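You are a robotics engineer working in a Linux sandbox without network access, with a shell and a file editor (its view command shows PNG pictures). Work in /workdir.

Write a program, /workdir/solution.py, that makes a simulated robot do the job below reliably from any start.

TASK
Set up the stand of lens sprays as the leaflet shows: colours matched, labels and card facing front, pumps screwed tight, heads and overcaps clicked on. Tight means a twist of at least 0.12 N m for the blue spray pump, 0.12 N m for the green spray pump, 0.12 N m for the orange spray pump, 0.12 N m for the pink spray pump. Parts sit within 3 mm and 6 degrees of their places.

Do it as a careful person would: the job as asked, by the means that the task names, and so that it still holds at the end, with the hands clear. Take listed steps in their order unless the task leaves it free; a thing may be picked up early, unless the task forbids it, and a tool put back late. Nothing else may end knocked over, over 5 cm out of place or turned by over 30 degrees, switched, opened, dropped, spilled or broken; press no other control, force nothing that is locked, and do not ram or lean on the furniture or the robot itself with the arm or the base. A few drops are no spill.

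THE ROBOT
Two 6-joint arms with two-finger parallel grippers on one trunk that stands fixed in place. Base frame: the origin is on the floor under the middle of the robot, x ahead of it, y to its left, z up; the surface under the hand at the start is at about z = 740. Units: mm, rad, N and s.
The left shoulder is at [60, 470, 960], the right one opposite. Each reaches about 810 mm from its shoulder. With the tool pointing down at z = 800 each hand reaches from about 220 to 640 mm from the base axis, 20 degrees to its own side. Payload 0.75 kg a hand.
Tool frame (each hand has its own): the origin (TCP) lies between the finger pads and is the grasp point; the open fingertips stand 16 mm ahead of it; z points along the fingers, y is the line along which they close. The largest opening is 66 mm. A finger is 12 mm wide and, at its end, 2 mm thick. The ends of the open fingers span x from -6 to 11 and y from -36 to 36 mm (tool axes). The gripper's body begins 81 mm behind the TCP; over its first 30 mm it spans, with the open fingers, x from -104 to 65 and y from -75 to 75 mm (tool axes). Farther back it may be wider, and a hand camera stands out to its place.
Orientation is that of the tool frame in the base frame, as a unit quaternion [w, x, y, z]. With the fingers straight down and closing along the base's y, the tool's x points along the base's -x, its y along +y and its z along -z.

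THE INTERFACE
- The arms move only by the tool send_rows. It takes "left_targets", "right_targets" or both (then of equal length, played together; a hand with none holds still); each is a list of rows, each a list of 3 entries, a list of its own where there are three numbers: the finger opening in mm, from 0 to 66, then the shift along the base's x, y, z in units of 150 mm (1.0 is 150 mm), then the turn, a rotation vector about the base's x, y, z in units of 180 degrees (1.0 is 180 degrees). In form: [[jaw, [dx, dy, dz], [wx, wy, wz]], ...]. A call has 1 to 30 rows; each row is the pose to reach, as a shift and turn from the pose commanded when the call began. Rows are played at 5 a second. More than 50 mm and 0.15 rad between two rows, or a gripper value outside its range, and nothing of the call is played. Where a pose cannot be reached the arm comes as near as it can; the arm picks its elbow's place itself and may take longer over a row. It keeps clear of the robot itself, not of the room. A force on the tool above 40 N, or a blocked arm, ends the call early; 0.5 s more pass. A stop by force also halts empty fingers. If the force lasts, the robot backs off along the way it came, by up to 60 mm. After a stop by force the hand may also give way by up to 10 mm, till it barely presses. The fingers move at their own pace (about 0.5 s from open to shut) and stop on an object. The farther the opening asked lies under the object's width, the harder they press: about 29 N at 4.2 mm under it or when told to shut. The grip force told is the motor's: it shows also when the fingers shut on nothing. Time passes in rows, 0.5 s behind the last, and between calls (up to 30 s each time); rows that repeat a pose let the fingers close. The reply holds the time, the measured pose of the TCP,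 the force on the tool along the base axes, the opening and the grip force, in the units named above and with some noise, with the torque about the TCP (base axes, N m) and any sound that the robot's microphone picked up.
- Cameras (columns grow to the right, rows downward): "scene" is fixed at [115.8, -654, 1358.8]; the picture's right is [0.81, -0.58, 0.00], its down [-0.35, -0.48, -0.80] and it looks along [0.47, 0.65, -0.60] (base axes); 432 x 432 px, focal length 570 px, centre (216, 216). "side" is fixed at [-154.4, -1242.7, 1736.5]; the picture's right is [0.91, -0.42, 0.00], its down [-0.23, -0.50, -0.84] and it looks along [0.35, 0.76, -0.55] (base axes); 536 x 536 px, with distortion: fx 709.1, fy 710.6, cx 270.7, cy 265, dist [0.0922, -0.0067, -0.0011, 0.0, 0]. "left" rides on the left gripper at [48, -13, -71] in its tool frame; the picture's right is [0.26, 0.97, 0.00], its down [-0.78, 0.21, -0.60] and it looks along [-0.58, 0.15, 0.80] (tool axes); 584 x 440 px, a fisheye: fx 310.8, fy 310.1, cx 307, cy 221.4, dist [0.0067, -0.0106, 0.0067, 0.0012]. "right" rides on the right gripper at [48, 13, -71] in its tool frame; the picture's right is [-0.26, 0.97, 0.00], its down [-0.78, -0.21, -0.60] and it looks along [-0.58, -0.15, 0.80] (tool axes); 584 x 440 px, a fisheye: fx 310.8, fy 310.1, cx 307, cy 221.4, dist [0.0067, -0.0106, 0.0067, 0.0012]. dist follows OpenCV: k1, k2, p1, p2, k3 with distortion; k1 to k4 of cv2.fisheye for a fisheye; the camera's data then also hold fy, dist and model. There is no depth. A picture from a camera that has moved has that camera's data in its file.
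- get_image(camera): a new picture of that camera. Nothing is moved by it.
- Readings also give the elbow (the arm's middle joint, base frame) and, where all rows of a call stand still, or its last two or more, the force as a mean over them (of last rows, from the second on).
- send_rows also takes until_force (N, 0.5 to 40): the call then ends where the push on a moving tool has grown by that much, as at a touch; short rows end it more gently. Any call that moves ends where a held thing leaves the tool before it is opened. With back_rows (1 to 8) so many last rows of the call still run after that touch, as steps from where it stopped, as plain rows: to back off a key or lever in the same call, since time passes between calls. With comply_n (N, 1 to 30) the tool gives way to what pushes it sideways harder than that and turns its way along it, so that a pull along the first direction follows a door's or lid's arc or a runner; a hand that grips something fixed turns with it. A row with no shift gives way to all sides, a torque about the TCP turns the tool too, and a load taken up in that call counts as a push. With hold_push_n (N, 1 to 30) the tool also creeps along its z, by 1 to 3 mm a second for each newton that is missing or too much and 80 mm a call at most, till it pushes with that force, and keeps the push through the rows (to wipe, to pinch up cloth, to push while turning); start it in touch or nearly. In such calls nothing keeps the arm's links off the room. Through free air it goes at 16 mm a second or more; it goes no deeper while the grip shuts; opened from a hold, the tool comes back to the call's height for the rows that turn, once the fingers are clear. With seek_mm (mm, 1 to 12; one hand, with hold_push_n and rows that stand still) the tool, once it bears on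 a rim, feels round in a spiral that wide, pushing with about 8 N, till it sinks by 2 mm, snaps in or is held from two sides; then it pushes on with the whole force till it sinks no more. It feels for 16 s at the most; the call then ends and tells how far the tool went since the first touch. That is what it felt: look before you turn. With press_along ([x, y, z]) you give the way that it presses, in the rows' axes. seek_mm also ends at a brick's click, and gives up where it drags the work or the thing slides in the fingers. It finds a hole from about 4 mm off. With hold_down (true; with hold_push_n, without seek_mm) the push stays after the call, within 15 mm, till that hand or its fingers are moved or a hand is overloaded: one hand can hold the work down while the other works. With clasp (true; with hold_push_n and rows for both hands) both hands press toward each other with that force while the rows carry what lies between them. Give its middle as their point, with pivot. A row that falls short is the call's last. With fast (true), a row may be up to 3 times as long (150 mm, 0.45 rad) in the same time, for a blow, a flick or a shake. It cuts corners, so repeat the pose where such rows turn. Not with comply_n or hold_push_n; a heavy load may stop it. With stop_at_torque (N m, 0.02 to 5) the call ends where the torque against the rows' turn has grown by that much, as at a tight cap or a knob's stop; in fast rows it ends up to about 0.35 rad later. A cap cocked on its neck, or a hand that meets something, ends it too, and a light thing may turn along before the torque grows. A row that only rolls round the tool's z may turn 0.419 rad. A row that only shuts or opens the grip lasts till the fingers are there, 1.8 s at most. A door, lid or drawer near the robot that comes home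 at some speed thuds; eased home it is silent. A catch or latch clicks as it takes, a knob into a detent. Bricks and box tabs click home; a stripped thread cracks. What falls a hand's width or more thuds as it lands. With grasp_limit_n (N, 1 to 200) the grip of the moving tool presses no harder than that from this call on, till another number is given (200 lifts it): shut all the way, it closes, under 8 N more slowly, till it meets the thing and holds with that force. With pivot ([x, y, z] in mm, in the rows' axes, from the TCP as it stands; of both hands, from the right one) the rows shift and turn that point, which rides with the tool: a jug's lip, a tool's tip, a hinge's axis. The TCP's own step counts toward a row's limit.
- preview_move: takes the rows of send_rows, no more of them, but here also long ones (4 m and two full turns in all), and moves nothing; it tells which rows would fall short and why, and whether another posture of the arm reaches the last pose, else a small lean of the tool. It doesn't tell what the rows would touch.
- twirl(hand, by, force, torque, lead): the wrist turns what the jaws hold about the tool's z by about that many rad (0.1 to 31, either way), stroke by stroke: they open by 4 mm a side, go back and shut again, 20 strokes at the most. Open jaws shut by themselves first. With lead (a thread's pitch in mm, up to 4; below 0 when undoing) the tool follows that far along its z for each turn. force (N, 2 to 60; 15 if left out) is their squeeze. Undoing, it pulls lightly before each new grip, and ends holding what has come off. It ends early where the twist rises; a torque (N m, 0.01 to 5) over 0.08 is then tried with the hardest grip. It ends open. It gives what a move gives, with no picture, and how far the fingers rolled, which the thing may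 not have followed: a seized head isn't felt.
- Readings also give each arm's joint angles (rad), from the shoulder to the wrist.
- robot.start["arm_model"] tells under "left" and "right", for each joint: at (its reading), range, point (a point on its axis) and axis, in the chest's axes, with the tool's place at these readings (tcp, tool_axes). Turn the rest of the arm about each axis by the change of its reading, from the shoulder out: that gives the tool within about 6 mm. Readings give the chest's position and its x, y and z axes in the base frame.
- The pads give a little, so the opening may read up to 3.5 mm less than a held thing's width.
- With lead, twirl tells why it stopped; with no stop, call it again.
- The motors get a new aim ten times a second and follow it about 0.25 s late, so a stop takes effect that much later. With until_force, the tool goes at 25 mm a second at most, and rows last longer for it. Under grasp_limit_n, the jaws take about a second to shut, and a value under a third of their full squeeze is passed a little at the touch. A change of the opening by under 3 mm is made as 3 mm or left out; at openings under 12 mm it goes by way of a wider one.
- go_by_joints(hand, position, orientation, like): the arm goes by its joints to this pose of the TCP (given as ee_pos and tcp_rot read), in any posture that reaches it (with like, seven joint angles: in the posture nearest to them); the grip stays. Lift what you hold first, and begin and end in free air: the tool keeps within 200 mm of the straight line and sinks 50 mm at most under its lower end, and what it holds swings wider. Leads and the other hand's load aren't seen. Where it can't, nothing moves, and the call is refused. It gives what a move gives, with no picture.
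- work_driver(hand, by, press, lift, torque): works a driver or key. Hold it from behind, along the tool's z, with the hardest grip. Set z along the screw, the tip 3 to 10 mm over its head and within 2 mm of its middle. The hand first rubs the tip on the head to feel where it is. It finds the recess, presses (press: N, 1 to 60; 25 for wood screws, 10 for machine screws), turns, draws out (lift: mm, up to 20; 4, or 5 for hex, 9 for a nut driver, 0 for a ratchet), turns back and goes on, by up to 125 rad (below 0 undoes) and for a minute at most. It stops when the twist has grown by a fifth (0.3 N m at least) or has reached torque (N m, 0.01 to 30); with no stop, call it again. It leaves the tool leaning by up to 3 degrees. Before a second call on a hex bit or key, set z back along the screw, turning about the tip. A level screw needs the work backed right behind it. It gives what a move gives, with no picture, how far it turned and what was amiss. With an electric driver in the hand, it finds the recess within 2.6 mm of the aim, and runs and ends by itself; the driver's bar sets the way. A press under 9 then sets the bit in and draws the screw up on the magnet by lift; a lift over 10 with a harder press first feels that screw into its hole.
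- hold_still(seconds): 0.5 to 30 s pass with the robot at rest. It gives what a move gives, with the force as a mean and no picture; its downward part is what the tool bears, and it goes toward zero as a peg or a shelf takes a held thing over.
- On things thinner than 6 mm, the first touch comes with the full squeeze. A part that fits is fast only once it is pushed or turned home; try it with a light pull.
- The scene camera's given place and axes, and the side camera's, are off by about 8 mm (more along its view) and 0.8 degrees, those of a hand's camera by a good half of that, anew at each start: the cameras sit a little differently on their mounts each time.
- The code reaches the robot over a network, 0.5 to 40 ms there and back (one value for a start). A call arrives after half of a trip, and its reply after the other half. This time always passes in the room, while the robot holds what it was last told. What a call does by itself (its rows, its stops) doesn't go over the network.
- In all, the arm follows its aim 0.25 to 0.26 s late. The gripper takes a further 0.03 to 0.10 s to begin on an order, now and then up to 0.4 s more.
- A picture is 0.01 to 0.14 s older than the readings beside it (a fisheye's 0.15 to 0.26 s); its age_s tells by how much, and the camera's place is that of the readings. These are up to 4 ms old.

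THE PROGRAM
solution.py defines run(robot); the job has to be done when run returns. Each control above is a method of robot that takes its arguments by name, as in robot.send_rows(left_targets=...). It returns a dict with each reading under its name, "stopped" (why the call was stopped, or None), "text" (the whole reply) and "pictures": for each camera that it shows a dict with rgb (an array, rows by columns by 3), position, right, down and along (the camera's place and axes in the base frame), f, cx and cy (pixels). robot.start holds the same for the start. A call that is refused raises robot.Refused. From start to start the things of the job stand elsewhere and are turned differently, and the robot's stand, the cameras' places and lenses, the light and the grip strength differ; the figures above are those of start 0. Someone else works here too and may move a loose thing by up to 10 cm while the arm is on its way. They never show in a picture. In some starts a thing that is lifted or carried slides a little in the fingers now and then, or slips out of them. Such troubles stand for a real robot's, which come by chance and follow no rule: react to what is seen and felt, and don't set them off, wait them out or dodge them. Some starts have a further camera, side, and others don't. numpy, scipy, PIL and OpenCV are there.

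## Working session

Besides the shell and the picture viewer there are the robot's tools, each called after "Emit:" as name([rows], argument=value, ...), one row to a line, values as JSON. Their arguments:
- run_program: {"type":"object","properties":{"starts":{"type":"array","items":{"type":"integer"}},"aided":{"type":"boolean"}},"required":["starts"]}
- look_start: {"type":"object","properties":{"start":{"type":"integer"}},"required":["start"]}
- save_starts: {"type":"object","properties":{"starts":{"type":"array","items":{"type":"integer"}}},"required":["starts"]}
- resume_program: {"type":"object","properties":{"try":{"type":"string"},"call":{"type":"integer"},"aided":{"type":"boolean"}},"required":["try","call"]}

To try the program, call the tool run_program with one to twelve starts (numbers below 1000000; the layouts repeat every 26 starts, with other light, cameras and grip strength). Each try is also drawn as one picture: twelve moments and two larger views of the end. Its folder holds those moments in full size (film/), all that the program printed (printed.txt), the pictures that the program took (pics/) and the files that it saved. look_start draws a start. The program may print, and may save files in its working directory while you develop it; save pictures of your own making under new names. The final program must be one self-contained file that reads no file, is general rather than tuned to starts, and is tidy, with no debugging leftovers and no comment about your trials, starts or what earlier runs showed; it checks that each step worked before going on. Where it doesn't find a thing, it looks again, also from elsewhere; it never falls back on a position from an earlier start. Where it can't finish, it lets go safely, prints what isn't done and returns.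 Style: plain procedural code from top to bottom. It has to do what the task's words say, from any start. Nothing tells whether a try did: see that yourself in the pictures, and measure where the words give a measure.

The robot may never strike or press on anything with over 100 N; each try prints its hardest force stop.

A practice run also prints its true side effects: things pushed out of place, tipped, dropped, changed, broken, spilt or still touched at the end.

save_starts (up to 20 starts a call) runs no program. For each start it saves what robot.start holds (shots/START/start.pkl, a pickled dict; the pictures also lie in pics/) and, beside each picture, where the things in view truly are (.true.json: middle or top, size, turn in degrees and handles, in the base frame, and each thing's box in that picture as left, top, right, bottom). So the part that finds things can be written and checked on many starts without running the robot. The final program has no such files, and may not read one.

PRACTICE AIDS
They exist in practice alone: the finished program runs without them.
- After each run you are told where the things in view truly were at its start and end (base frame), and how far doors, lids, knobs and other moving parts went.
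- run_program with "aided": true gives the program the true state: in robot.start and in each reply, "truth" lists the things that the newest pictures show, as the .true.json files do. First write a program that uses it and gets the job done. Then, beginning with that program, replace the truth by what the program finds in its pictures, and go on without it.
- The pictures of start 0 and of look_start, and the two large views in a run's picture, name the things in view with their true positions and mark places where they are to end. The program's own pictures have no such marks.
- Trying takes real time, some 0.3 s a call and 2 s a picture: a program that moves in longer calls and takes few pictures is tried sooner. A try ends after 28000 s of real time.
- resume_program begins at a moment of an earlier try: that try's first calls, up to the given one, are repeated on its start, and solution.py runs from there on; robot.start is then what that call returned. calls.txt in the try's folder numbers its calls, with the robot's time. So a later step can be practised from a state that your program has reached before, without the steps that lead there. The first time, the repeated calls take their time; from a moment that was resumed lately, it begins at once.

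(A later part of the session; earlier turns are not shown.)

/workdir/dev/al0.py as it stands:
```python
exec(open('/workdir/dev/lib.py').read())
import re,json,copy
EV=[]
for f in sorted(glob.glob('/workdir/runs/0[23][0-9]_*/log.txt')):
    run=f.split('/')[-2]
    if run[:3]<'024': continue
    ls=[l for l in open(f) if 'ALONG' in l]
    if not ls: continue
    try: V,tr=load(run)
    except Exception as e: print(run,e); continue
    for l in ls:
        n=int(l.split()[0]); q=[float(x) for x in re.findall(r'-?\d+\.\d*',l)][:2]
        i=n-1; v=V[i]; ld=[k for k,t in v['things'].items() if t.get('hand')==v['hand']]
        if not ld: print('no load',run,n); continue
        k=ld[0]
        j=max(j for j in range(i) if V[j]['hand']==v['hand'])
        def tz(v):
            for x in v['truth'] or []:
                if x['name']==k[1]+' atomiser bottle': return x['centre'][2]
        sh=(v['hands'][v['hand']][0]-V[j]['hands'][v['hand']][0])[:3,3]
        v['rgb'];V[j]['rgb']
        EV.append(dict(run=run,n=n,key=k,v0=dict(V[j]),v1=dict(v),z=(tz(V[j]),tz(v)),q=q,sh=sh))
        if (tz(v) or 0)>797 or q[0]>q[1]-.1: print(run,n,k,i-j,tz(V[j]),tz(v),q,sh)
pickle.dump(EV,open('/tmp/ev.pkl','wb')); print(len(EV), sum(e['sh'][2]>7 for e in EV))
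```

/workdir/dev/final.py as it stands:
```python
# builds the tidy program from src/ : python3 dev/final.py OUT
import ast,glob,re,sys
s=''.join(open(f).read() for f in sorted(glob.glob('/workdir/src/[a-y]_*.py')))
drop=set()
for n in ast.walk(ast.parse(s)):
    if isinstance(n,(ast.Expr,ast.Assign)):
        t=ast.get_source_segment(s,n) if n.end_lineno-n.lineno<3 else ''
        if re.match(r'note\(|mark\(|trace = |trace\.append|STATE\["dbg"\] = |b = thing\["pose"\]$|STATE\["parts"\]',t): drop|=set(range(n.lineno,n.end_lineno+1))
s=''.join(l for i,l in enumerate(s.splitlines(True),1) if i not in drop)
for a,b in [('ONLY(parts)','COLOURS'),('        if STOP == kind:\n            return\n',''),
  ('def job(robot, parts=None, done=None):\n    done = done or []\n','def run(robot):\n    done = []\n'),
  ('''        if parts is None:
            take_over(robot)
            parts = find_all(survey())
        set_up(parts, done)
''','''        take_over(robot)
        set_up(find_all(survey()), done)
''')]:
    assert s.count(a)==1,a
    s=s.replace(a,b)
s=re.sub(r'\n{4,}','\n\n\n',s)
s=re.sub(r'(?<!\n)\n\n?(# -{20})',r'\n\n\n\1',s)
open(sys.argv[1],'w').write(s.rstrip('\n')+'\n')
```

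Emit:
run_program(starts=[185,194,27,30,31,34,35,39,40,43,45,48], aided=true)

```text
start 185: the program ran to its end; ended at 1437 s after 1136 calls; force stops 0; side effects: none; picture: runs/034_start185/film.png
truly, at the start (base frame, mm): blue atomiser bottle middle [361.0, 198.0, 786.0], turned 106.0 degrees; green atomiser bottle middle [435.0, 195.0, 786.0], turned -2.0 degrees; orange atomiser bottle middle [290.0, -2.0, 786.0], turned 96.0 degrees; pink atomiser bottle middle [641.0, 158.0, 777.0], turned 77.0 degrees; header card middle [590.0, 130.0, 835.0], turned -90.0 degrees; blue spray pump middle [588.0, -165.0, 795.0], turned -90.0 degrees; blue spray head middle [443.0, -285.0, 756.0], turned -90.0 degrees; blue overcap middle [383.0, -220.0, 762.0], turned -90.0 degrees; green spray pump middle [588.0, -285.0, 795.0], turned -90.0 degrees; green spray head middle [511.0, -272.0, 756.0], turned -154.0 degrees; green overcap middle [339.0, -215.0, 760.0], turned 101.0 degrees; orange spray pump middle [588.0, -105.0, 795.0], turned -90.0 degrees; orange spray head middle [443.0, -220.0, 756.0], turned -90.0 degrees; orange overcap middle [383.0, -285.0, 762.0], turned -90.0 degrees; pink spray pump middle [588.0, -225.0, 795.0], turned -90.0 degrees; pink spray head middle [503.0, -220.0, 756.0], turned -90.0 degrees
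truly, at the end (base frame, mm): blue atomiser bottle middle [460.0, 59.0, 796.0], turned -90.0 degrees; green atomiser bottle middle [435.0, 195.0, 786.0], turned -2.0 degrees; orange atomiser bottle middle [461.0, -60.0, 796.0], turned -90.0 degrees; pink atomiser bottle middle [641.0, 158.0, 777.0], turned 77.0 degrees; header card middle [588.0, 130.0, 835.0], turned -90.0 degrees; blue spray pump middle [460.0, 59.0, 811.0], turned -28.0 degrees; blue spray head middle [460.0, 59.0, 851.0], turned -86.0 degrees; blue overcap middle [460.0, 59.0, 850.0], turned 152.0 degrees; green spray pump middle [588.0, -285.0, 795.0], turned -90.0 degrees; green spray head middle [511.0, -272.0, 756.0], turned -154.0 degrees; green overcap middle [338.0, -215.0, 760.0], turned -169.0 degrees; orange spray pump middle [461.0, -60.0, 811.0], turned -14.0 degrees; orange spray head middle [461.0, -60.0, 851.0], turned -93.0 degrees; orange overcap middle [461.0, -60.0, 850.0], turned -9.0 degrees; pink spray pump middle [588.0, -225.0, 795.0], turned -90.0 degrees; pink spray head middle [503.0, -220.0, 756.0], turned -90.0 degrees
blue head: the blue head is no longer where it was
blue head: fake fault while pressing
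Not done: green bottle, pink bottle, green pump, pink pump, green head, pink head, green cap, pink cap, card

start 194: the program ran to its end; ended at 1397 s after 1124 calls; force stops 1, the hardest at 40 N; side effects: none; picture: runs/034_start194/film.png
truly, at the start (base frame, mm): blue atomiser bottle middle [372.0, -72.0, 786.0], turned 179.0 degrees; green atomiser bottle middle [581.0, 177.0, 786.0], turned 175.0 degrees; orange atomiser bottle middle [397.0, -151.0, 786.0], turned 174.0 degrees; pink atomiser bottle middle [357.0, 36.0, 786.0], turned 4.0 degrees; header card middle [640.0, 80.0, 835.0], turned -90.0 degrees; blue spray pump middle [638.0, -215.0, 795.0], turned -90.0 degrees; blue spray head middle [493.0, -335.0, 756.0], turned -90.0 degrees; blue overcap middle [433.0, -270.0, 762.0], turned -90.0 degrees; green spray pump middle [638.0, -335.0, 795.0], turned -90.0 degrees; green spray head middle [553.0, -335.0, 756.0], turned -90.0 degrees; green overcap middle [373.0, -270.0, 762.0], turned -90.0 degrees; orange spray pump middle [638.0, -155.0, 795.0], turned -90.0 degrees; orange spray head middle [487.0, -256.0, 756.0], turned -102.0 degrees; orange overcap middle [433.0, -335.0, 762.0], turned -90.0 degrees; pink spray pump middle [638.0, -275.0, 795.0], turned -90.0 degrees; pink spray head middle [553.0, -270.0, 756.0], turned -90.0 degrees
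truly, at the end (base frame, mm): blue atomiser bottle middle [511.0, 11.0, 796.0], turned -90.0 degrees; green atomiser bottle middle [581.0, 177.0, 786.0], turned 175.0 degrees; orange atomiser bottle middle [511.0, -109.0, 796.0], turned -91.0 degrees; pink atomiser bottle middle [357.0, 36.0, 786.0], turned 4.0 degrees; header card middle [639.0, 80.0, 835.0], turned -90.0 degrees; blue spray pump middle [511.0, 11.0, 811.0], turned -46.0 degrees; blue spray head middle [511.0, 11.0, 851.0], turned -86.0 degrees; blue overcap middle [511.0, 11.0, 850.0], turned 171.0 degrees; green spray pump middle [638.0, -335.0, 795.0], turned -90.0 degrees; green spray head middle [553.0, -335.0, 756.0], turned -90.0 degrees; green overcap middle [373.0, -270.0, 762.0], turned -90.0 degrees; orange spray pump middle [511.0, -109.0, 811.0], turned -61.0 degrees; orange spray head middle [511.0, -109.0, 851.0], turned -90.0 degrees; orange overcap middle [511.0, -109.0, 850.0], turned -15.0 degrees; pink spray pump middle [638.0, -275.0, 795.0], turned -90.0 degrees; pink spray head middle [553.0, -270.0, 756.0], turned -90.0 degrees
orange head: fake fault while pressing
orange head: the right arm was stopped: stopped in row 4 (right hand): the force on the tool passed its limit at 40 N (the readings are from after the stop); the commanded pose is now the measured one
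Not done: green bottle, pink bottle, green pump, pink pump, green head, pink head, green cap, pink cap, card

start 27: the program ran to its end; ended at 1279 s after 1034 calls; force stops 3, the hardest at 60 N; side effects: sp bottle orange is still touched; picture: runs/034_start27/film.png
truly, at the start (base frame, mm): blue atomiser bottle middle [379.0, -32.0, 786.0], turned 36.0 degrees; green atomiser bottle middle [542.0, 234.0, 786.0], turned 116.0 degrees; orange atomiser bottle middle [311.0, 5.0, 786.0], turned -18.0 degrees; pink atomiser bottle middle [642.0, 106.0, 777.0], turned 152.0 degrees; header card middle [590.0, 130.0, 835.0], turned -90.0 degrees; blue spray pump middle [588.0, -165.0, 795.0], turned -90.0 degrees; blue spray head middle [443.0, -285.0, 756.0], turned -90.0 degrees; blue overcap middle [385.0, -235.0, 760.0], turned 149.0 degrees; green spray pump middle [588.0, -285.0, 795.0], turned -90.0 degrees; green spray head middle [486.0, -295.0, 756.0], turned 112.0 degrees; green overcap middle [323.0, -220.0, 762.0], turned -90.0 degrees; orange spray pump middle [588.0, -105.0, 795.0], turned -90.0 degrees; orange spray head middle [443.0, -220.0, 756.0], turned -90.0 degrees; orange overcap middle [383.0, -285.0, 762.0], turned -90.0 degrees; pink spray pump middle [588.0, -225.0, 795.0], turned -90.0 degrees; pink spray head middle [503.0, -220.0, 756.0], turned -90.0 degrees
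truly, at the end (base frame, mm): blue atomiser bottle middle [462.0, 63.0, 796.0], turned -92.0 degrees; green atomiser bottle middle [373.0, -9.0, 766.0], turned -98.0 degrees; orange atomiser bottle middle [57.0, 90.0, 157.0], turned 154.0 degrees; pink atomiser bottle middle [642.0, 106.0, 777.0], turned 152.0 degrees; header card middle [588.0, 130.0, 835.0], turned -90.0 degrees; blue spray pump middle [462.0, 63.0, 811.0], turned -33.0 degrees; blue spray head middle [443.0, -285.0, 756.0], turned -90.0 degrees; blue overcap middle [385.0, -235.0, 760.0], turned 149.0 degrees; green spray pump middle [358.0, -7.0, 766.0], turned -98.0 degrees; green spray head middle [318.0, -2.0, 766.0], turned -95.0 degrees; green overcap middle [323.0, -220.0, 762.0], turned -90.0 degrees; orange spray pump middle [588.0, -105.0, 795.0], turned -90.0 degrees; orange spray head middle [443.0, -220.0, 756.0], turned -90.0 degrees; orange overcap middle [383.0, -285.0, 762.0], turned -90.0 degrees; pink spray pump middle [588.0, -225.0, 795.0], turned -90.0 degrees; pink spray head middle [503.0, -220.0, 756.0], turned -90.0 degrees
efused: it found no way there; nothing moved
while freeing the hands: the green head cannot be brought to its place as it is held
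while freeing the hands: the green head cannot be brought to its place as it is held
while freeing the hands: the green head cannot be brought to its place as it is held
green cap: go_by_joints was refused: it found no way there; nothing moved
while freeing the hands: go_by_joints was refused: it found no way there; nothing moved
green cap: go_by_joints was refused: it found no way there; nothing moved
while freeing the hands: the green head cannot be brought to its place as it is held
while freeing the hands: the green head cannot be brought to its place as it is held
while freeing the hands: the green head cannot be brought to its place as it is held
green cap: go_by_joints was refused: it found no way there; nothing moved
green cap: the left arm was stopped: out of reach
while freeing the hands: the green head cannot be brought to its place as it is held
while freeing the hands: the green head cannot be brought to its place as it is held
while freeing the hands: the green head cannot be brought to its place as it is held
green cap: go_by_joints was refused: it found no way there; nothing moved
green cap: go_by_joints was refused: it found no way there; nothing moved
while freeing the hands: the green head cannot be brought to its place as it is held
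while freeing the hands: the green head cannot be brought to its place as it is held
while freeing the hands: the green head cannot be brought to its place as it is held
green cap: go_by_joints was refused: it found no way there; nothing moved
green cap: the left arm was stopped: out of reach
while freeing the hands: the green head cannot be brought to its place as it is held
while freeing the hands: the green head cannot be brought to its place as it is held
while freeing the hands: the green head cannot be brought to its place as it is held
green cap: go_by_joints was refused: it found no way there; nothing moved
green cap: go_by_joints was refused: it found no way there; nothing moved
while freeing the hands: the green head cannot be brought to its place as it is held
while freeing the hands: the green head cannot be brought to its place as it is held
while freeing the hands: the green head cannot be brought to its place as it is held
Not done: orange bottle, pink bottle, orange pump, pink pump, blue head, orange head, pink head, blue cap, green cap, orange cap, pink cap, card

start 30: the program ran to its end; ended at 1433 s after 1146 calls; force stops 0; side effects: none; picture: runs/034_start30/film.png
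truly, at the start (base frame, mm): blue atomiser bottle middle [288.0, 264.0, 786.0], turned -132.0 degrees; green atomiser bottle middle [310.0, 110.0, 786.0], turned -25.0 degrees; orange atomiser bottle middle [363.0, 18.0, 786.0], turned 39.0 degrees; pink atomiser bottle middle [377.0, 82.0, 786.0], turned 62.0 degrees; header card middle [590.0, 230.0, 835.0], turned -90.0 degrees; blue spray pump middle [588.0, -65.0, 795.0], turned -90.0 degrees; blue spray head middle [443.0, -185.0, 756.0], turned -90.0 degrees; blue overcap middle [383.0, -120.0, 762.0], turned -90.0 degrees; green spray pump middle [588.0, -185.0, 795.0], turned -90.0 degrees; green spray head middle [503.0, -185.0, 756.0], turned -90.0 degrees; green overcap middle [323.0, -120.0, 762.0], turned -90.0 degrees; orange spray pump middle [588.0, -5.0, 795.0], turned -90.0 degrees; orange spray head middle [443.0, -120.0, 756.0], turned -90.0 degrees; orange overcap middle [380.0, -202.0, 760.0], turned -152.0 degrees; pink spray pump middle [588.0, -125.0, 795.0], turned -90.0 degrees; pink spray head middle [503.0, -120.0, 756.0], turned -90.0 degrees
truly, at the end (base frame, mm): blue atomiser bottle middle [288.0, 264.0, 786.0], turned -132.0 degrees; green atomiser bottle middle [461.0, 97.0, 796.0], turned -90.0 degrees; orange atomiser bottle middle [461.0, 38.0, 796.0], turned -90.0 degrees; pink atomiser bottle middle [377.0, 82.0, 786.0], turned 62.0 degrees; header card middle [588.0, 230.0, 835.0], turned -90.0 degrees; blue spray pump middle [588.0, -65.0, 795.0], turned -90.0 degrees; blue spray head middle [443.0, -185.0, 756.0], turned -90.0 degrees; blue overcap middle [383.0, -120.0, 762.0], turned -90.0 degrees; green spray pump middle [461.0, 97.0, 811.0], turned -16.0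 degrees; green spray head middle [461.0, 97.0, 852.0], turned -89.0 degrees; green overcap middle [461.0, 97.0, 850.0], turned -74.0 degrees; orange spray pump middle [461.0, 38.0, 811.0], turned -106.0 degrees; orange spray head middle [461.0, 38.0, 851.0], turned -96.0 degrees; orange overcap middle [461.0, 38.0, 850.0], turned -145.0 degrees; pink spray pump middle [588.0, -125.0, 795.0], turned -90.0 degrees; pink spray head middle [503.0, -120.0, 756.0], turned -90.0 degrees
orange head: fake fault while pressing
orange head: it does not click on
orange cap: the orange cap is no longer where it was
Not done: blue bottle, pink bottle, blue pump, pink pump, blue head, pink head, blue cap, pink cap, card

start 31: the program ran to its end; ended at 1441 s after 1143 calls; force stops 0; side effects: none; picture: runs/034_start31/film.png
truly, at the start (base frame, mm): blue atomiser bottle middle [418.0, 253.0, 786.0], turned -27.0 degrees; green atomiser bottle middle [342.0, 254.0, 786.0], turned -2.0 degrees; orange atomiser bottle middle [281.0, 231.0, 786.0], turned 18.0 degrees; pink atomiser bottle middle [325.0, 67.0, 786.0], turned 113.0 degrees; header card middle [590.0, 130.0, 835.0], turned -90.0 degrees; blue spray pump middle [588.0, -165.0, 795.0], turned -90.0 degrees; blue spray head middle [443.0, -285.0, 756.0], turned -90.0 degrees; blue overcap middle [383.0, -220.0, 762.0], turned -90.0 degrees; green spray pump middle [588.0, -285.0, 795.0], turned -90.0 degrees; green spray head middle [503.0, -285.0, 756.0], turned -90.0 degrees; green overcap middle [304.0, -214.0, 760.0], turned 75.0 degrees; orange spray pump middle [588.0, -105.0, 795.0], turned -90.0 degrees; orange spray head middle [443.0, -220.0, 756.0], turned -90.0 degrees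; orange overcap middle [383.0, -285.0, 762.0], turned -90.0 degrees; pink spray pump middle [588.0, -225.0, 795.0], turned -90.0 degrees; pink spray head middle [503.0, -220.0, 756.0], turned -90.0 degrees
truly, at the end (base frame, mm): blue atomiser bottle middle [462.0, 58.0, 796.0], turned -90.0 degrees; green atomiser bottle middle [342.0, 254.0, 786.0], turned -2.0 degrees; orange atomiser bottle middle [462.0, -62.0, 796.0], turned -90.0 degrees; pink atomiser bottle middle [325.0, 67.0, 786.0], turned 113.0 degrees; header card middle [588.0, 130.0, 835.0], turned -90.0 degrees; blue spray pump middle [462.0, 58.0, 811.0], turned -45.0 degrees; blue spray head middle [462.0, 58.0, 851.0], turned -90.0 degrees; blue overcap middle [462.0, 58.0, 850.0], turned 158.0 degrees; green spray pump middle [588.0, -285.0, 795.0], turned -90.0 degrees; green spray head middle [503.0, -285.0, 756.0], turned -90.0 degrees; green overcap middle [306.0, -215.0, 760.0], turned -16.0 degrees; orange spray pump middle [462.0, -62.0, 811.0], turned -14.0 degrees; orange spray head middle [462.0, -62.0, 851.0], turned -91.0 degrees; orange overcap middle [462.0, -62.0, 850.0], turned 2.0 degrees; pink spray pump middle [588.0, -225.0, 795.0], turned -90.0 degrees; pink spray head middle [503.0, -220.0, 756.0], turned -90.0 degrees
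blue head: the blue head cannot be brought to its place as it is held
blue head: it cannot face the front as it is held
blue head: fake fault while pressing
Not done: green bottle, pink bottle, green pump, pink pump, green head, pink head, green cap, pink cap, card

start 34: the program ran to its end; ended at 1183 s after 962 calls; force stops 0; side effects: none; picture: runs/034_start34/film.png
truly, at the start (base frame, mm): blue atomiser bottle middle [501.0, 273.0, 786.0], turned -47.0 degrees; green atomiser bottle middle [342.0, 10.0, 786.0], turned 56.0 degrees; orange atomiser bottle middle [313.0, -102.0, 786.0], turned -5.0 degrees; pink atomiser bottle middle [372.0, 205.0, 786.0], turned -30.0 degrees; header card middle [590.0, 180.0, 835.0], turned -90.0 degrees; blue spray pump middle [588.0, -115.0, 795.0], turned -90.0 degrees; blue spray head middle [443.0, -235.0, 756.0], turned -90.0 degrees; blue overcap middle [396.0, -166.0, 760.0], turned -163.0 degrees; green spray pump middle [588.0, -235.0, 795.0], turned -90.0 degrees; green spray head middle [503.0, -235.0, 756.0], turned -90.0 degrees; green overcap middle [329.0, -180.0, 760.0], turned 147.0 degrees; orange spray pump middle [588.0, -55.0, 795.0], turned -90.0 degrees; orange spray head middle [443.0, -170.0, 756.0], turned -90.0 degrees; orange overcap middle [383.0, -235.0, 762.0], turned -90.0 degrees; pink spray pump middle [588.0, -175.0, 795.0], turned -90.0 degrees; pink spray head middle [503.0, -170.0, 756.0], turned -90.0 degrees
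truly, at the end (base frame, mm): blue atomiser bottle middle [501.0, 273.0, 786.0], turned -47.0 degrees; green atomiser bottle middle [463.0, 46.0, 796.0], turned -90.0 degrees; orange atomiser bottle middle [313.0, -102.0, 786.0], turned -5.0 degrees; pink atomiser bottle middle [462.0, -74.0, 796.0], turned -91.0 degrees; header card middle [588.0, 180.0, 835.0], turned -90.0 degrees; blue spray pump middle [588.0, -115.0, 795.0], turned -90.0 degrees; blue spray head middle [443.0, -235.0, 756.0], turned -90.0 degrees; blue overcap middle [396.0, -164.0, 760.0], turned 107.0 degrees; green spray pump middle [463.0, 46.0, 811.0], turned -13.0 degrees; green spray head middle [463.0, 46.0, 851.0], turned -85.0 degrees; green overcap middle [463.0, 46.0, 850.0], turned 65.0 degrees; orange spray pump middle [588.0, -55.0, 795.0], turned -90.0 degrees; orange spray head middle [443.0, -170.0, 756.0], turned -90.0 degrees; orange overcap middle [383.0, -235.0, 762.0], turned -90.0 degrees; pink spray pump middle [462.0, -74.0, 811.0], turned -79.0 degrees; pink spray head middle [462.0, -74.0, 851.0], turned -91.0 degrees
Not done: blue bottle, orange bottle, blue pump, orange pump, blue head, orange head, blue cap, orange cap, card

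start 35: the program ran to its end; ended at 1257 s after 1011 calls; force stops 0; side effects: none; picture: runs/034_start35/film.png
truly, at the start (base frame, mm): blue atomiser bottle middle [306.0, 208.0, 786.0], turned 49.0 degrees; green atomiser bottle middle [391.0, 139.0, 786.0], turned -100.0 degrees; orange atomiser bottle middle [371.0, 7.0, 786.0], turned -70.0 degrees; pink atomiser bottle middle [316.0, 298.0, 786.0], turned 157.0 degrees; header card middle [590.0, 180.0, 835.0], turned -90.0 degrees; blue spray pump middle [588.0, -115.0, 795.0], turned -90.0 degrees; blue spray head middle [429.0, -244.0, 756.0], turned 168.0 degrees; blue overcap middle [383.0, -170.0, 762.0], turned -90.0 degrees; green spray pump middle [588.0, -235.0, 795.0], turned -90.0 degrees; green spray head middle [503.0, -235.0, 756.0], turned -90.0 degrees; green overcap middle [323.0, -189.0, 760.0], turned 2.0 degrees; orange spray pump middle [588.0, -55.0, 795.0], turned -90.0 degrees; orange spray head middle [443.0, -170.0, 756.0], turned -90.0 degrees; orange overcap middle [366.0, -246.0, 760.0], turned -120.0 degrees; pink spray pump middle [588.0, -175.0, 795.0], turned -90.0 degrees; pink spray head middle [503.0, -170.0, 756.0], turned -90.0 degrees
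truly, at the end (base frame, mm): blue atomiser bottle middle [463.0, 109.0, 796.0], turned -91.0 degrees; green atomiser bottle middle [462.0, 49.0, 796.0], turned -91.0 degrees; orange atomiser bottle middle [371.0, 7.0, 786.0], turned -71.0 degrees; pink atomiser bottle middle [316.0, 298.0, 786.0], turned 157.0 degrees; header card middle [589.0, 180.0, 835.0], turned -90.0 degrees; blue spray pump middle [463.0, 109.0, 811.0], turned -46.0 degrees; blue spray head middle [463.0, 109.0, 851.0], turned -92.0 degrees; blue overcap middle [463.0, 109.0, 850.0], turned 179.0 degrees; green spray pump middle [462.0, 49.0, 811.0], turned 0.0 degrees; green spray head middle [462.0, 49.0, 851.0], turned -89.0 degrees; green overcap middle [462.0, 49.0, 850.0], turned -159.0 degrees; orange spray pump middle [588.0, -55.0, 795.0], turned -90.0 degrees; orange spray head middle [443.0, -170.0, 756.0], turned -90.0 degrees; orange overcap middle [368.0, -247.0, 760.0], turned -30.0 degrees; pink spray pump middle [588.0, -175.0, 795.0], turned -90.0 degrees; pink spray head middle [503.0, -170.0, 756.0], turned -90.0 degrees
blue head: fake fault while pressing
Not done: orange bottle, pink bottle, orange pump, pink pump, orange head, pink head, orange cap, pink cap, card

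start 39: the program ran to its end; ended at 1336 s after 1097 calls; force stops 0; side effects: none; picture: runs/034_start39/film.png
truly, at the start (base frame, mm): blue atomiser bottle middle [299.0, 286.0, 786.0], turned -143.0 degrees; green atomiser bottle middle [392.0, 344.0, 786.0], turned 158.0 degrees; orange atomiser bottle middle [436.0, 279.0, 786.0], turned -8.0 degrees; pink atomiser bottle middle [390.0, 109.0, 786.0], turned 9.0 degrees; header card middle [590.0, 230.0, 835.0], turned -90.0 degrees; blue spray pump middle [588.0, -65.0, 795.0], turned -90.0 degrees; blue spray head middle [443.0, -185.0, 756.0], turned -90.0 degrees; blue overcap middle [374.0, -103.0, 760.0], turned 51.0 degrees; green spray pump middle [588.0, -185.0, 795.0], turned -90.0 degrees; green spray head middle [503.0, -185.0, 756.0], turned -90.0 degrees; green overcap middle [323.0, -120.0, 762.0], turned -90.0 degrees; orange spray pump middle [588.0, -5.0, 795.0], turned -90.0 degrees; orange spray head middle [443.0, -120.0, 756.0], turned -90.0 degrees; orange overcap middle [371.0, -199.0, 760.0], turned 80.0 degrees; pink spray pump middle [588.0, -125.0, 795.0], turned -90.0 degrees; pink spray head middle [503.0, -120.0, 756.0], turned -90.0 degrees
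truly, at the end (base frame, mm): blue atomiser bottle middle [299.0, 286.0, 786.0], turned -143.0 degrees; green atomiser bottle middle [392.0, 344.0, 786.0], turned 158.0 degrees; orange atomiser bottle middle [460.0, 39.0, 796.0], turned -89.0 degrees; pink atomiser bottle middle [460.0, -21.0, 796.0], turned -90.0 degrees; header card middle [588.0, 230.0, 835.0], turned -90.0 degrees; blue spray pump middle [588.0, -65.0, 795.0], turned -90.0 degrees; blue spray head middle [443.0, -185.0, 756.0], turned -90.0 degrees; blue overcap middle [373.0, -102.0, 760.0], turned 141.0 degrees; green spray pump middle [588.0, -185.0, 795.0], turned -90.0 degrees; green spray head middle [503.0, -185.0, 756.0], turned -90.0 degrees; green overcap middle [323.0, -120.0, 762.0], turned -90.0 degrees; orange spray pump middle [460.0, 39.0, 811.0], turned -105.0 degrees; orange spray head middle [460.0, 39.0, 851.0], turned -89.0 degrees; orange overcap middle [460.0, 39.0, 850.0], turned -173.0 degrees; pink spray pump middle [460.0, -21.0, 811.0], turned -16.0 degrees; pink spray head middle [460.0, -21.0, 851.0], turned -90.0 degrees
orange head: fake fault while pressing
Not done: blue bottle, green bottle, blue pump, green pump, blue head, green head, blue cap, green cap, card

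start 40: the program ran to its end; ended at 1614 s after 1336 calls; force stops 0; side effects: none; picture: runs/034_start40/film.png
truly, at the start (base frame, mm): blue atomiser bottle middle [462.0, 157.0, 786.0], turned 57.0 degrees; green atomiser bottle middle [600.0, 256.0, 786.0], turned 157.0 degrees; orange atomiser bottle middle [551.0, 188.0, 786.0], turned 159.0 degrees; pink atomiser bottle middle [402.0, 26.0, 786.0], turned -95.0 degrees; header card middle [690.0, 130.0, 835.0], turned -90.0 degrees; blue spray pump middle [688.0, -165.0, 795.0], turned -90.0 degrees; blue spray head middle [551.0, -275.0, 756.0], turned -91.0 degrees; blue overcap middle [483.0, -220.0, 762.0], turned -90.0 degrees; green spray pump middle [688.0, -285.0, 795.0], turned -90.0 degrees; green spray head middle [618.0, -265.0, 756.0], turned -144.0 degrees; green overcap middle [423.0, -220.0, 762.0], turned -90.0 degrees; orange spray pump middle [688.0, -105.0, 795.0], turned -90.0 degrees; orange spray head middle [556.0, -209.0, 756.0], turned -135.0 degrees; orange overcap middle [483.0, -285.0, 762.0], turned -90.0 degrees; pink spray pump middle [688.0, -225.0, 795.0], turned -90.0 degrees; pink spray head middle [603.0, -220.0, 756.0], turned -90.0 degrees
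truly, at the end (base frame, mm): blue atomiser bottle middle [462.0, 157.0, 786.0], turned 57.0 degrees; green atomiser bottle middle [559.0, 0.0, 796.0], turned -90.0 degrees; orange atomiser bottle middle [559.0, -59.0, 796.0], turned -90.0 degrees; pink atomiser bottle middle [402.0, 26.0, 786.0], turned -95.0 degrees; header card middle [688.0, 130.0, 835.0], turned -90.0 degrees; blue spray pump middle [688.0, -165.0, 795.0], turned -90.0 degrees; blue spray head middle [551.0, -275.0, 756.0], turned -91.0 degrees; blue overcap middle [483.0, -220.0, 762.0], turned -90.0 degrees; green spray pump middle [559.0, 0.0, 811.0], turned -44.0 degrees; green spray head middle [559.0, 0.0, 851.0], turned -87.0 degrees; green overcap middle [559.0, 0.0, 850.0], turned -139.0 degrees; orange spray pump middle [559.0, -59.0, 811.0], turned -24.0 degrees; orange spray head middle [559.0, -59.0, 851.0], turned -86.0 degrees; orange overcap middle [559.0, -59.0, 850.0], turned -24.0 degrees; pink spray pump middle [688.0, -225.0, 795.0], turned -90.0 degrees; pink spray head middle [603.0, -220.0, 756.0], turned -90.0 degrees
orange head: fake fault while pressing
Not done: blue bottle, pink bottle, blue pump, pink pump, blue head, pink head, blue cap, pink cap, card

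start 43: the program ran to its end; ended at 1462 s after 1142 calls; force stops 0; side effects: none; picture: runs/034_start43/film.png
truly, at the start (base frame, mm): blue atomiser bottle middle [298.0, 97.0, 786.0], turned 71.0 degrees; green atomiser bottle middle [299.0, 357.0, 786.0], turned 71.0 degrees; orange atomiser bottle middle [412.0, 310.0, 786.0], turned 25.0 degrees; pink atomiser bottle middle [491.0, 335.0, 786.0], turned -118.0 degrees; header card middle [590.0, 230.0, 835.0], turned -90.0 degrees; blue spray pump middle [588.0, -65.0, 795.0], turned -90.0 degrees; blue spray head middle [435.0, -203.0, 756.0], turned -40.0 degrees; blue overcap middle [383.0, -120.0, 762.0], turned -90.0 degrees; green spray pump middle [588.0, -185.0, 795.0], turned -90.0 degrees; green spray head middle [503.0, -185.0, 756.0], turned -90.0 degrees; green overcap middle [323.0, -120.0, 762.0], turned -90.0 degrees; orange spray pump middle [588.0, -5.0, 795.0], turned -90.0 degrees; orange spray head middle [443.0, -120.0, 756.0], turned -90.0 degrees; orange overcap middle [383.0, -185.0, 762.0], turned -90.0 degrees; pink spray pump middle [588.0, -125.0, 795.0], turned -90.0 degrees; pink spray head middle [489.0, -117.0, 756.0], turned 139.0 degrees
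truly, at the end (base frame, mm): blue atomiser bottle middle [298.0, 97.0, 786.0], turned 71.0 degrees; green atomiser bottle middle [299.0, 357.0, 786.0], turned 71.0 degrees; orange atomiser bottle middle [461.0, 38.0, 796.0], turned -91.0 degrees; pink atomiser bottle middle [461.0, -22.0, 796.0], turned -91.0 degrees; header card middle [588.0, 230.0, 835.0], turned -90.0 degrees; blue spray pump middle [588.0, -65.0, 795.0], turned -90.0 degrees; blue spray head middle [435.0, -203.0, 756.0], turned -40.0 degrees; blue overcap middle [383.0, -120.0, 762.0], turned -90.0 degrees; green spray pump middle [588.0, -185.0, 795.0], turned -90.0 degrees; green spray head middle [503.0, -185.0, 756.0], turned -90.0 degrees; green overcap middle [323.0, -120.0, 762.0], turned -90.0 degrees; orange spray pump middle [461.0, 38.0, 811.0], turned -45.0 degrees; orange spray head middle [461.0, 38.0, 851.0], turned -89.0 degrees; orange overcap middle [461.0, 38.0, 850.0], turned 149.0 degrees; pink spray pump middle [461.0, -22.0, 811.0], turned -30.0 degrees; pink spray head middle [461.0, -22.0, 852.0], turned -91.0 degrees
pink head: it cannot face the front as it is held
pink head: fake fault while pressing
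Not done: blue bottle, green bottle, blue pump, green pump, blue head, green head, blue cap, green cap, card

start 45: the program ran to its end; ended at 1508 s after 1211 calls; force stops 0; side effects: none; picture: runs/034_start45/film.png
truly, at the start (base frame, mm): blue atomiser bottle middle [475.0, 158.0, 786.0], turned -158.0 degrees; green atomiser bottle middle [539.0, 194.0, 786.0], turned -101.0 degrees; orange atomiser bottle middle [400.0, 45.0, 786.0], turned -60.0 degrees; pink atomiser bottle middle [436.0, -44.0, 786.0], turned -57.0 degrees; header card middle [690.0, 130.0, 835.0], turned -90.0 degrees; blue spray pump middle [688.0, -165.0, 795.0], turned -90.0 degrees; blue spray head middle [543.0, -285.0, 756.0], turned -90.0 degrees; blue overcap middle [483.0, -220.0, 762.0], turned -90.0 degrees; green spray pump middle [688.0, -285.0, 795.0], turned -90.0 degrees; green spray head middle [603.0, -285.0, 756.0], turned -90.0 degrees; green overcap middle [423.0, -220.0, 762.0], turned -90.0 degrees; orange spray pump middle [688.0, -105.0, 795.0], turned -90.0 degrees; orange spray head middle [543.0, -220.0, 756.0], turned -90.0 degrees; orange overcap middle [483.0, -285.0, 762.0], turned -90.0 degrees; pink spray pump middle [688.0, -225.0, 795.0], turned -90.0 degrees; pink spray head middle [586.0, -216.0, 756.0], turned 56.0 degrees
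truly, at the end (base frame, mm): blue atomiser bottle middle [558.0, 60.0, 796.0], turned -90.0 degrees; green atomiser bottle middle [558.0, 0.0, 796.0], turned -89.0 degrees; orange atomiser bottle middle [400.0, 45.0, 786.0], turned -61.0 degrees; pink atomiser bottle middle [436.0, -44.0, 786.0], turned -57.0 degrees; header card middle [688.0, 130.0, 835.0], turned -90.0 degrees; blue spray pump middle [558.0, 60.0, 811.0], turned -58.0 degrees; blue spray head middle [558.0, 60.0, 851.0], turned -91.0 degrees; blue overcap middle [558.0, 60.0, 850.0], turned -53.0 degrees; green spray pump middle [558.0, 0.0, 811.0], turned -33.0 degrees; green spray head middle [558.0, 0.0, 851.0], turned -85.0 degrees; green overcap middle [558.0, 0.0, 850.0], turned -134.0 degrees; orange spray pump middle [688.0, -105.0, 795.0], turned -90.0 degrees; orange spray head middle [543.0, -220.0, 756.0], turned -90.0 degrees; orange overcap middle [483.0, -285.0, 762.0], turned -90.0 degrees; pink spray pump middle [688.0, -225.0, 795.0], turned -90.0 degrees; pink spray head middle [586.0, -216.0, 756.0], turned 56.0 degrees
green head: fake fault while pressing
Not done: orange bottle, pink bottle, orange pump, pink pump, orange head, pink head, orange cap, pink cap, card

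start 48: the program ran to its end; ended at 1284 s after 869 calls; force stops 3, the hardest at 44 N; side effects: none; picture: runs/034_start48/film.png
truly, at the start (base frame, mm): blue atomiser bottle middle [517.0, 298.0, 786.0], turned -155.0 degrees; green atomiser bottle middle [356.0, 103.0, 786.0], turned -37.0 degrees; orange atomiser bottle middle [675.0, 150.0, 777.0], turned -92.0 degrees; pink atomiser bottle middle [291.0, 74.0, 786.0], turned -39.0 degrees; header card middle [590.0, 180.0, 835.0], turned -90.0 degrees; blue spray pump middle [588.0, -115.0, 795.0], turned -90.0 degrees; blue spray head middle [443.0, -223.0, 756.0], turned 153.0 degrees; blue overcap middle [383.0, -170.0, 762.0], turned -90.0 degrees; green spray pump middle [588.0, -235.0, 795.0], turned -90.0 degrees; green spray head middle [503.0, -235.0, 756.0], turned -90.0 degrees; green overcap middle [323.0, -170.0, 762.0], turned -90.0 degrees; orange spray pump middle [588.0, -55.0, 795.0], turned -90.0 degrees; orange spray head middle [443.0, -170.0, 756.0], turned -90.0 degrees; orange overcap middle [383.0, -235.0, 762.0], turned -90.0 degrees; pink spray pump middle [588.0, -175.0, 795.0], turned -90.0 degrees; pink spray head middle [503.0, -170.0, 756.0], turned -90.0 degrees
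truly, at the end (base frame, mm): blue atomiser bottle middle [517.0, 298.0, 786.0], turned -155.0 degrees; green atomiser bottle middle [461.0, 49.0, 796.0], turned -92.0 degrees; orange atomiser bottle middle [675.0, 150.0, 777.0], turned -92.0 degrees; pink atomiser bottle middle [350.0, -6.0, 766.0], turned -102.0 degrees; header card middle [588.0, 180.0, 835.0], turned -90.0 degrees; blue spray pump middle [588.0, -115.0, 795.0], turned -90.0 degrees; blue spray head middle [443.0, -223.0, 756.0], turned 153.0 degrees; blue overcap middle [383.0, -170.0, 762.0], turned -90.0 degrees; green spray pump middle [461.0, 49.0, 811.0], turned -17.0 degrees; green spray head middle [503.0, -235.0, 756.0], turned -90.0 degrees; green overcap middle [323.0, -170.0, 762.0], turned -90.0 degrees; orange spray pump middle [588.0, -55.0, 795.0], turned -90.0 degrees; orange spray head middle [443.0, -170.0, 756.0], turned -90.0 degrees; orange overcap middle [383.0, -235.0, 762.0], turned -90.0 degrees; pink spray pump middle [335.0, -3.0, 766.0], turned -102.0 degrees; pink spray head middle [296.0, 5.0, 766.0], turned -102.0 degrees
move the green head
while freeing the hands: the right arm finds no clear way
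while freeing the hands: the right arm finds no clear way
while freeing the hands: the right arm finds no clear way
green head: no way is found to move the green head
green head: no way is found to move the green head
while freeing the hands: the right arm finds no clear way
while freeing the hands: the right arm finds no clear way
while freeing the hands: the right arm finds no clear way
green head: no way is found to move the green head
green head: no way is found to move the green head
while freeing the hands: the right arm finds no clear way
while freeing the hands: the right arm finds no clear way
while freeing the hands: the right arm finds no clear way
pink cap: no way is found to move the pink cap
pink cap: no way is found to move the pink cap
while freeing the hands: the right arm finds no clear way
while freeing the hands: the right arm finds no clear way
while freeing the hands: the right arm finds no clear way
pink cap: no way is found to move the pink cap
pink cap: no way is found to move the pink cap
while freeing the hands: the right arm finds no clear way
while freeing the hands: the right arm finds no clear way
while freeing the hands: the right arm finds no clear way
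pink cap: no way is found to move the pink cap
pink cap: no way is found to move the pink cap
while freeing the hands: the right arm finds no clear way
while freeing the hands: the right arm finds no clear way
while freeing the hands: the right arm finds no clear way
pink cap: no way is found to move the pink cap
pink cap: no way is found to move the pink cap
while freeing the hands: the right arm finds no clear way
while freeing the hands: the right arm finds no clear way
while freeing the hands: the right arm finds no clear way
pink cap: no way is found to move the pink cap
pink cap: no way is found to move the pink cap
while freeing the hands: the right arm finds no clear way
while freeing the hands: the right arm finds no clear way
while freeing the hands: the right arm finds no clear way
pink cap: no way is found to move the pink cap
pink cap: no way is found to move the pink cap
while freeing the hands: the right arm finds no clear way
while freeing the hands: the right arm finds no clear way
while freeing the hands: the right arm finds no clear way
Not done: blue bottle, orange bottle, blue pump, orange pump, blue head, green head, orange head, blue cap, green cap, orange cap, pink cap, card
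```

```bash
cd /workdir && python3 dev/final.py solution.py; grep -H -E "INJECT|ALONG" runs/034_*/log.txt | sed 's/runs\/034_start//; s/\/log.txt//' | cut -c1-60 | paste - - - | column -t -s$'\t'; for s in 27 48; do echo "=== $s"; grep -m1 -B6 -A22 INJECT runs/034_start$s/log.txt | grep -v "rest fit" | cut -c1-150; head -8 runs/034_start$s/printed.txt | cut -c1-170; done
```

```text
=== 27
 173   side 0.42 [-1.87 -1.44  1.46] angle 75.24 error [-1.76 -1.02  1.84]
 173   DOWN green head [ 0.6  -0.02  3.11] [-4.4, -5.5, 12.6]
 173    press [ 0.09 -0.11 -0.39] [-0.5, -0.64, 16.92]
 173 INJECT 1 15.17 0
>>>> green head: fake fault while pressing
 173 TROUBLE click_on 908
 174    lift [0.74 2.27 7.29] [ 0.1  -0.15 -0.03]
 174    lift [0.11 1.58 7.12] [-0.05  0.12 -0.06]
 174    lift [-1.16  0.2  10.26] [-0.35  0.38 -0.08]
 175 ALONG [0.97 0.87] 1409
 175    lift [-0.83 -0.69  3.21] [-0.09  0.07 -0.01]
 175    lift [-0.33 -0.21 10.17] [ 0.22 -0.19 -0.01]
 176 MARK held_green_head 917
 177 held fit green head [0.45 0.47 0.3  0.26 0.2  0.29 0.12 0.26] [0.11 0.06 0.09] [-0.71  1.43 -1.18]
 178 WATCHED True
 179 held fit green head [0.52] [ 0.26 -0.17 -0.69] [-1.04  0.76 -1.89]
>>>> green head: the green pump is not where it was
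 179 TROUBLE click_on 924
 179   SAID heard: snap | stopped in row 7 (right hand): the force on the tool passed its limit at 58 N (the readings are from after the stop); the co
green head: fake fault while pressing
green head: the green pump is not where it was
while freeing the hands: the right arm was stopped: stopped in row 7 (right hand): the force on the tool passed its limit at 58 N (the readings are from after the stop); 
while freeing the hands: the right arm was stopped: stopped in row 5 (right hand): the force on the tool passed its limit at 60 N (the readings are from after the stop); 
while freeing the hands: the right arm was stopped: stopped in row 5 (right hand): the force on the tool passed its limit at 52 N (the readings are from after the stop); 
blue head: no way is found to move the blue head
blue head: the blue head is not found
while freeing the hands: the green head cannot be brought to its place as it is held
=== 48
 137   side 0.4 [-2.58  1.04  2.64] angle 71.36 error [-2.8   1.19  1.94]
 137   DOWN pink head [0.84 0.11 4.16] [-1.4, -0.3, 10.1]
 137    press [-0.17 -0.07 -1.28] [-3.48, -3.61, 14.03]
 137    press [-0.37 -0.56 -2.08] [-4.0, -4.27, 16.7]
 137 INJECT 1 15.79 0
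>>>> pink head: fake fault while pressing
 137 TROUBLE click_on 724
 137    lift [0.42 0.25 3.92] [-0.32  0.1  -0.08]
 137    lift [0.5  0.22 8.43] [ 0.06 -0.17 -0.11]
 137    lift [-1.07 -0.46 13.22] [-0.09  0.25  0.  ]
 137    lift [-0.47 -0.39 17.94] [-0.32  0.14  0.16]
 137    lift [ 0.02  0.28 23.36] [-0.17 -0.09  0.31]
 137   SAID heard: snap
 138 held fit pink head [0.6] [-2.63 -0.14 -2.01] [-0.34 -0.35 -0.61]
 138   SAID stopped in row 6 (right hand): the force on the tool passed its limit at 40 N (the readings are from after the stop); the commanded pose i
>>>> while freeing the hands: the right arm was stopped: stopped in row 6 (right hand): the force on the tool passed its limit at 40 N (the readings a
 138   SAID stopped in row 4 (right hand): the force on the tool passed its limit at 44 N (the readings are from after the stop); the commanded pose i
>>>> while freeing the hands: the right arm was stopped: stopped in row 4 (right hand): the force on the tool passed its limit at 44 N (the readings a
 138   SAID stopped in row 4 (right hand): the force on the tool passed its limit at 44 N (the readings are from after the stop); the commanded pose i
>>>> while freeing the hands: the right arm was stopped: stopped in row 4 (right hand): the force on the tool passed its limit at 44 N (the readings a
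 138 SNAPPED 1
 138 MARK head_green 742
>>>> green head: no way is found to move the green head
 138 TROUBLE click_on 742
 140 inspect green head [ 504.31 -233.94  757.86] [1.   0.03 0.  ] 1.0 [-0. -0.  1.] ((0.0), (-0.7462751146093234))
 140 inspect green head [ 504.31 -233.94  757.86] [1.   0.03 0.  ] 1.0 [-0. -0.  1.] ((0.0), (-0.7462751146093234))
pink head: the pink head is not where it was
pink head: fake fault while pressing
while freeing the hands: the right arm was stopped: stopped in row 6 (right hand): the force on the tool passed its limit at 40 N (the readings are from after the stop); 
while freeing the hands: the right arm was stopped: stopped in row 4 (right hand): the force on the tool passed its limit at 44 N (the readings are from after the stop); 
while freeing the hands: the right arm was stopped: stopped in row 4 (right hand): the force on the tool passed its limit at 44 N (the readings are from after the stop); 
green head: no way is found to move the green head
green head: no way is found to move the green head
while freeing the hands: the right arm finds no clear waybash: column: command not found
```

```bash
cd /workdir && sed -e "s/0\[23\]\[0-9\]_/034_/; s/ev.pkl/ev3.pkl/; s/if (tz(v) or 0)>797 or q\[0\]>q\[1\]-.1: //" dev/al0.py > /tmp/al0b.py && python3 /tmp/al0b.py | cut -c10-; grep -m1 -A32 INJECT runs/034_start194/log.txt | grep -v "rest fit" | cut -c1-170;  grep -m1 -A75 INJECT runs/034_start30/log.txt | grep -E "TOP|press|RESULT|SNAP|ALONG|SAID" | cut -c1-120 | tail -32
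```

```text
185 160 ('head', 'blue') 1 797.0 808.0 [0.94, 0.51] [-0.48  0.51 11.49]
194 143 ('head', 'orange') 1 796.0 806.0 [0.96, 0.74] [-1.22 -1.3   9.55]
194 178 ('head', 'blue') 1 798.0 819.0 [0.94, 0.52] [ 0.74 -0.03 22.15]
27 85 ('pump', 'green') 1 796.0 796.0 [0.71, 0.86] [1.4  0.68 9.72]
27 175 ('head', 'green') 1 797.0 807.0 [0.97, 0.87] [-1.16  0.2  10.26]
30 136 ('head', 'orange') 1 797.0 811.0 [0.96, 0.27] [-0.32  0.68 14.97]
31 161 ('head', 'blue') 1 796.0 811.0 [0.94, 0.39] [ 0.93 -1.23 14.53]
31 192 ('head', 'orange') 1 798.0 807.0 [0.98, 0.71] [-0.04 -0.54  9.09]
35 135 ('head', 'blue') 1 797.0 809.0 [0.87, 0.46] [ 0.09 -0.09 13.17]
39 135 ('head', 'orange') 1 796.0 796.0 [0.67, 0.84] [ 0.19  0.82 12.03]
39 143 ('head', 'orange') 1 796.0 811.0 [0.92, 0.36] [ 1.21  0.37 14.53]
39 172 ('head', 'pink') 1 797.0 807.0 [0.98, 0.64] [-0.1  -2.28  9.7 ]
40 174 ('head', 'orange') 1 796.0 806.0 [0.95, 0.74] [-0.74 -0.63  9.87]
43 159 ('head', 'pink') 1 796.0 806.0 [0.96, 0.65] [-0.33 -0.54  9.64]
45 115 ('pump', 'blue') 1 796.0 796.0 [0.31, 0.74] [ 2.11 -0.22 12.34]
45 154 ('head', 'green') 1 796.0 808.0 [0.93, 0.62] [-0.13 -0.76 13.31]

 141 INJECT 1 5.57 0
>>>> orange head: fake fault while pressing
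 141 TROUBLE click_on 743
 142    lift [ 0.1  -0.67  2.35] [-0.08 -0.02 -0.35]
 142    lift [ 0.28 -0.48  6.23] [ 0.12 -0.25 -0.28]
 142    lift [-1.22 -1.3   9.55] [-0.15  0.39  0.21]
 143 ALONG [0.96 0.74] 1448
 146 TOP right -15.0 65.0
 149     desc (2.2)4.0/4.7 (1.7)0.0/1.2 (0.7)1.2/0.0 (0.3)1.2/0.2 (0.8)0.0/0.8 [ 0.16 -0.64] 0.2  
 149    press [-1.26 -2.17 -1.89] [-2.75, -1.65, 5.11]
>>>> orange head: fake fault while pressing
 136 ALONG [0.96 0.27] 1467
 139 TOP left -30.0 65.0
 142    press [-0.8   0.1  -1.36] [-0.07, 0.5, 3.44]
 142    press [-1.62  0.39 -2.74] [-5.04, 6.08, 7.61]
 142    press [-1.78  0.45 -3.02] [-3.36, 3.05, 11.66]
 142    press [-2.2   0.8  -3.42] [-3.24, 3.67, 16.65]
 142    press [-2.07  0.7  -3.41] [-0.23, -0.36, 20.25]
 142    press [-2.16  0.7  -3.5 ] [-0.66, 0.8, 23.68]
 142    press [-2.06  0.81 -3.6 ] [-2.86, 3.86, 27.91]
 142    press [-2.03  0.94 -3.7 ] [-3.37, 3.94, 29.18]
 142    press [-1.93  0.7  -3.81] [3.7, -5.44, 34.1]
 144 RESULT orange head [-1.29  0.55  2.16] -3.14 [0.41 0.36]
 144 TOP left -30.0 65.0
 147    press [-0.12 -0.18 -1.41] [-1.38, 1.89, 4.44]
 147    press [-0.3   0.23 -1.67] [-3.15, 4.37, 8.33]
 147    press [-0.19 -0.01 -1.78] [2.4, -3.01, 14.14]
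 147    press [-0.18 -0.11 -1.89] [2.54, -3.16, 17.34]
 147    press [-0.4  -0.19 -1.99] [2.5, -2.33, 20.34]
 147    press [-0.45 -0.19 -2.07] [5.06, -5.35, 25.05]
 147    press [-0.53  0.06 -2.16] [3.46, -3.73, 27.18]
 147    press [-0.59  0.08 -2.25] [2.53, -2.93, 28.84]
 147    press [-0.52  0.15 -2.46] [3.57, -4.83, 31.56]
 147    press [-0.48  0.49 -2.73] [5.27, -6.02, 32.85]
```

```bash
cd /workdir && grep -c "while freeing" runs/0{24,25,26,28,29,30,31,32,33,34}_*/printed.txt | grep -v ":0"; grep -A14 "146 TOP" runs/034_start194/log.txt >/dev/null; grep -E "^ *(149|15[0-9]) " runs/034_start194/log.txt | grep -E "TOP|press|RESULT|SNAP|ALONG|SAID" | cut -c1-130 | head -30; echo; grep -E "^ *(14[89]|15[0-9]|16[0-5]) " runs/034_start30/log.txt | grep -B1 -E "TOP|RESULT|SNAP|ALONG|SAID" | grep -v -E "rest fit|^--" | cut -c1-120; echo;  grep -E "SAID|>>>>" runs/034_start27/log.txt | cut -c1-135 | sed -n '8,200p' | uniq | head -24
```

```text
runs/026_start67/printed.txt:1
runs/033_start185/printed.txt:22
runs/034_start27/printed.txt:40
runs/034_start48/printed.txt:39
 149    press [-1.26 -2.17 -1.89] [-2.75, -1.65, 5.11]
 149    press [-2.4  -2.45 -3.06] [-3.97, -2.58, 9.82]
 149    press [-2.7  -2.42 -3.54] [-6.93, -4.99, 14.21]
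 149    press [-2.43 -2.11 -3.62] [1.84, 3.93, 19.73]
 149    press [-2.55 -2.15 -3.81] [-3.75, -2.13, 21.72]
 149    press [-2.56 -1.95 -3.91] [-5.25, -3.54, 24.3]
 149    press [-2.54 -1.93 -4.02] [-2.63, -0.68, 28.25]
 149    press [-2.53 -1.96 -4.11] [-3.05, -0.5, 33.68]
 151 RESULT orange head [-1.3   0.52  2.14] -3.92 [0.31 0.27]
 151 TOP right -15.0 65.0
 154    press [-0.15 -1.15  0.04] [1.84, 1.68, 6.53]
 154    press [-0.79 -1.16 -0.68] [-1.29, -0.76, 9.85]
 154    press [-0.33 -1.67 -1.05] [1.25, 1.86, 16.03]
 154    press [-0.19 -1.59 -1.2 ] [4.41, 4.72, 18.61]
 154    press [-0.19 -1.65 -1.28] [2.55, 2.57, 20.25]
 154    press [-0.37 -1.63 -1.38] [0.55, 0.12, 23.43]
 154    press [-0.22 -1.66 -1.54] [3.45, 3.92, 28.0]
 154    press [ 0.09 -1.75 -1.74] [5.67, 5.59, 32.06]
 154    press [ 0.11 -1.81 -1.84] [4.09, 3.78, 29.98]
 154    press [-0.01 -1.95 -1.82] [2.3, 2.04, 30.5]
 154   SAID stopped in row 4 (right hand): the force on the tool passed its limit at 40 N (the readings are from after the stop); 
 157 TOP right 0.0 65.0

 149 RESULT orange head [-1.02  0.4   1.7 ] -3.53 [0.49 0.42]
 149 TOP left -30.0 65.0
 154 RESULT orange head [-1.02  0.47  1.46] -4.03 [0.48 0.41]
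 154 SNAPPED 0
 157 TOP left -30.0 65.0
 160    press [-0.35 -0.21 -2.89] [-2.21, 2.79, 25.71]
 160   SAID heard: snap
 162 RESULT orange head [-1.01  0.5   1.3 ] -3.64 [0.49 0.42]
 162 SNAPPED 1

>>>> while freeing the hands: the right arm was stopped: stopped in row 5 (right hand): the force on the tool passed its limit at 52 N 
>>>> blue head: no way is found to move the blue head
>>>> blue head: the blue head is not found
>>>> while freeing the hands: the green head cannot be brought to its place as it is held
>>>> blue head: the blue head is not found
>>>> while freeing the hands: the green head cannot be brought to its place as it is held
>>>> blue head: the blue head is not found
>>>> while freeing the hands: the green head cannot be brought to its place as it is held
>>>> blue head: the blue head is not found
>>>> while freeing the hands: the green head cannot be brought to its place as it is held
>>>> blue head: the blue head is not found
>>>> while freeing the hands: the green head cannot be brought to its place as it is held
>>>> blue head: the blue head is not found
>>>> while freeing the hands: the green head cannot be brought to its place as it is held
>>>> green cap: no way is found to move the green cap
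 186   SAID left hand out of reach, approached as far as the arm can: row 2 (row 2: the arm would meet the other arm; short by 9.0 mm a
>>>> green cap: go_by_joints was refused: it found no way there; nothing moved
>>>> while freeing the hands: the green head cannot be brought to its place as it is held
 186   SAID left hand out of reach, approached as far as the arm can: row 1 (row 1: the arm would meet the other arm; short by 13.0 mm 
>>>> green cap: go_by_joints was refused: it found no way there; nothing moved
 186   SAID left hand out of reach, approached as far as the arm can: row 1 (row 1: the arm would meet the other arm; short by 20.0 mm 
>>>> while freeing the hands: go_by_joints was refused: it found no way there; nothing moved
 187   SAID left hand out of reach, approached as far as the arm can: row 2 (row 2: the arm would meet the other arm; short by 9.0 mm a
>>>> green cap: go_by_joints was refused: it found no way there; nothing moved
```

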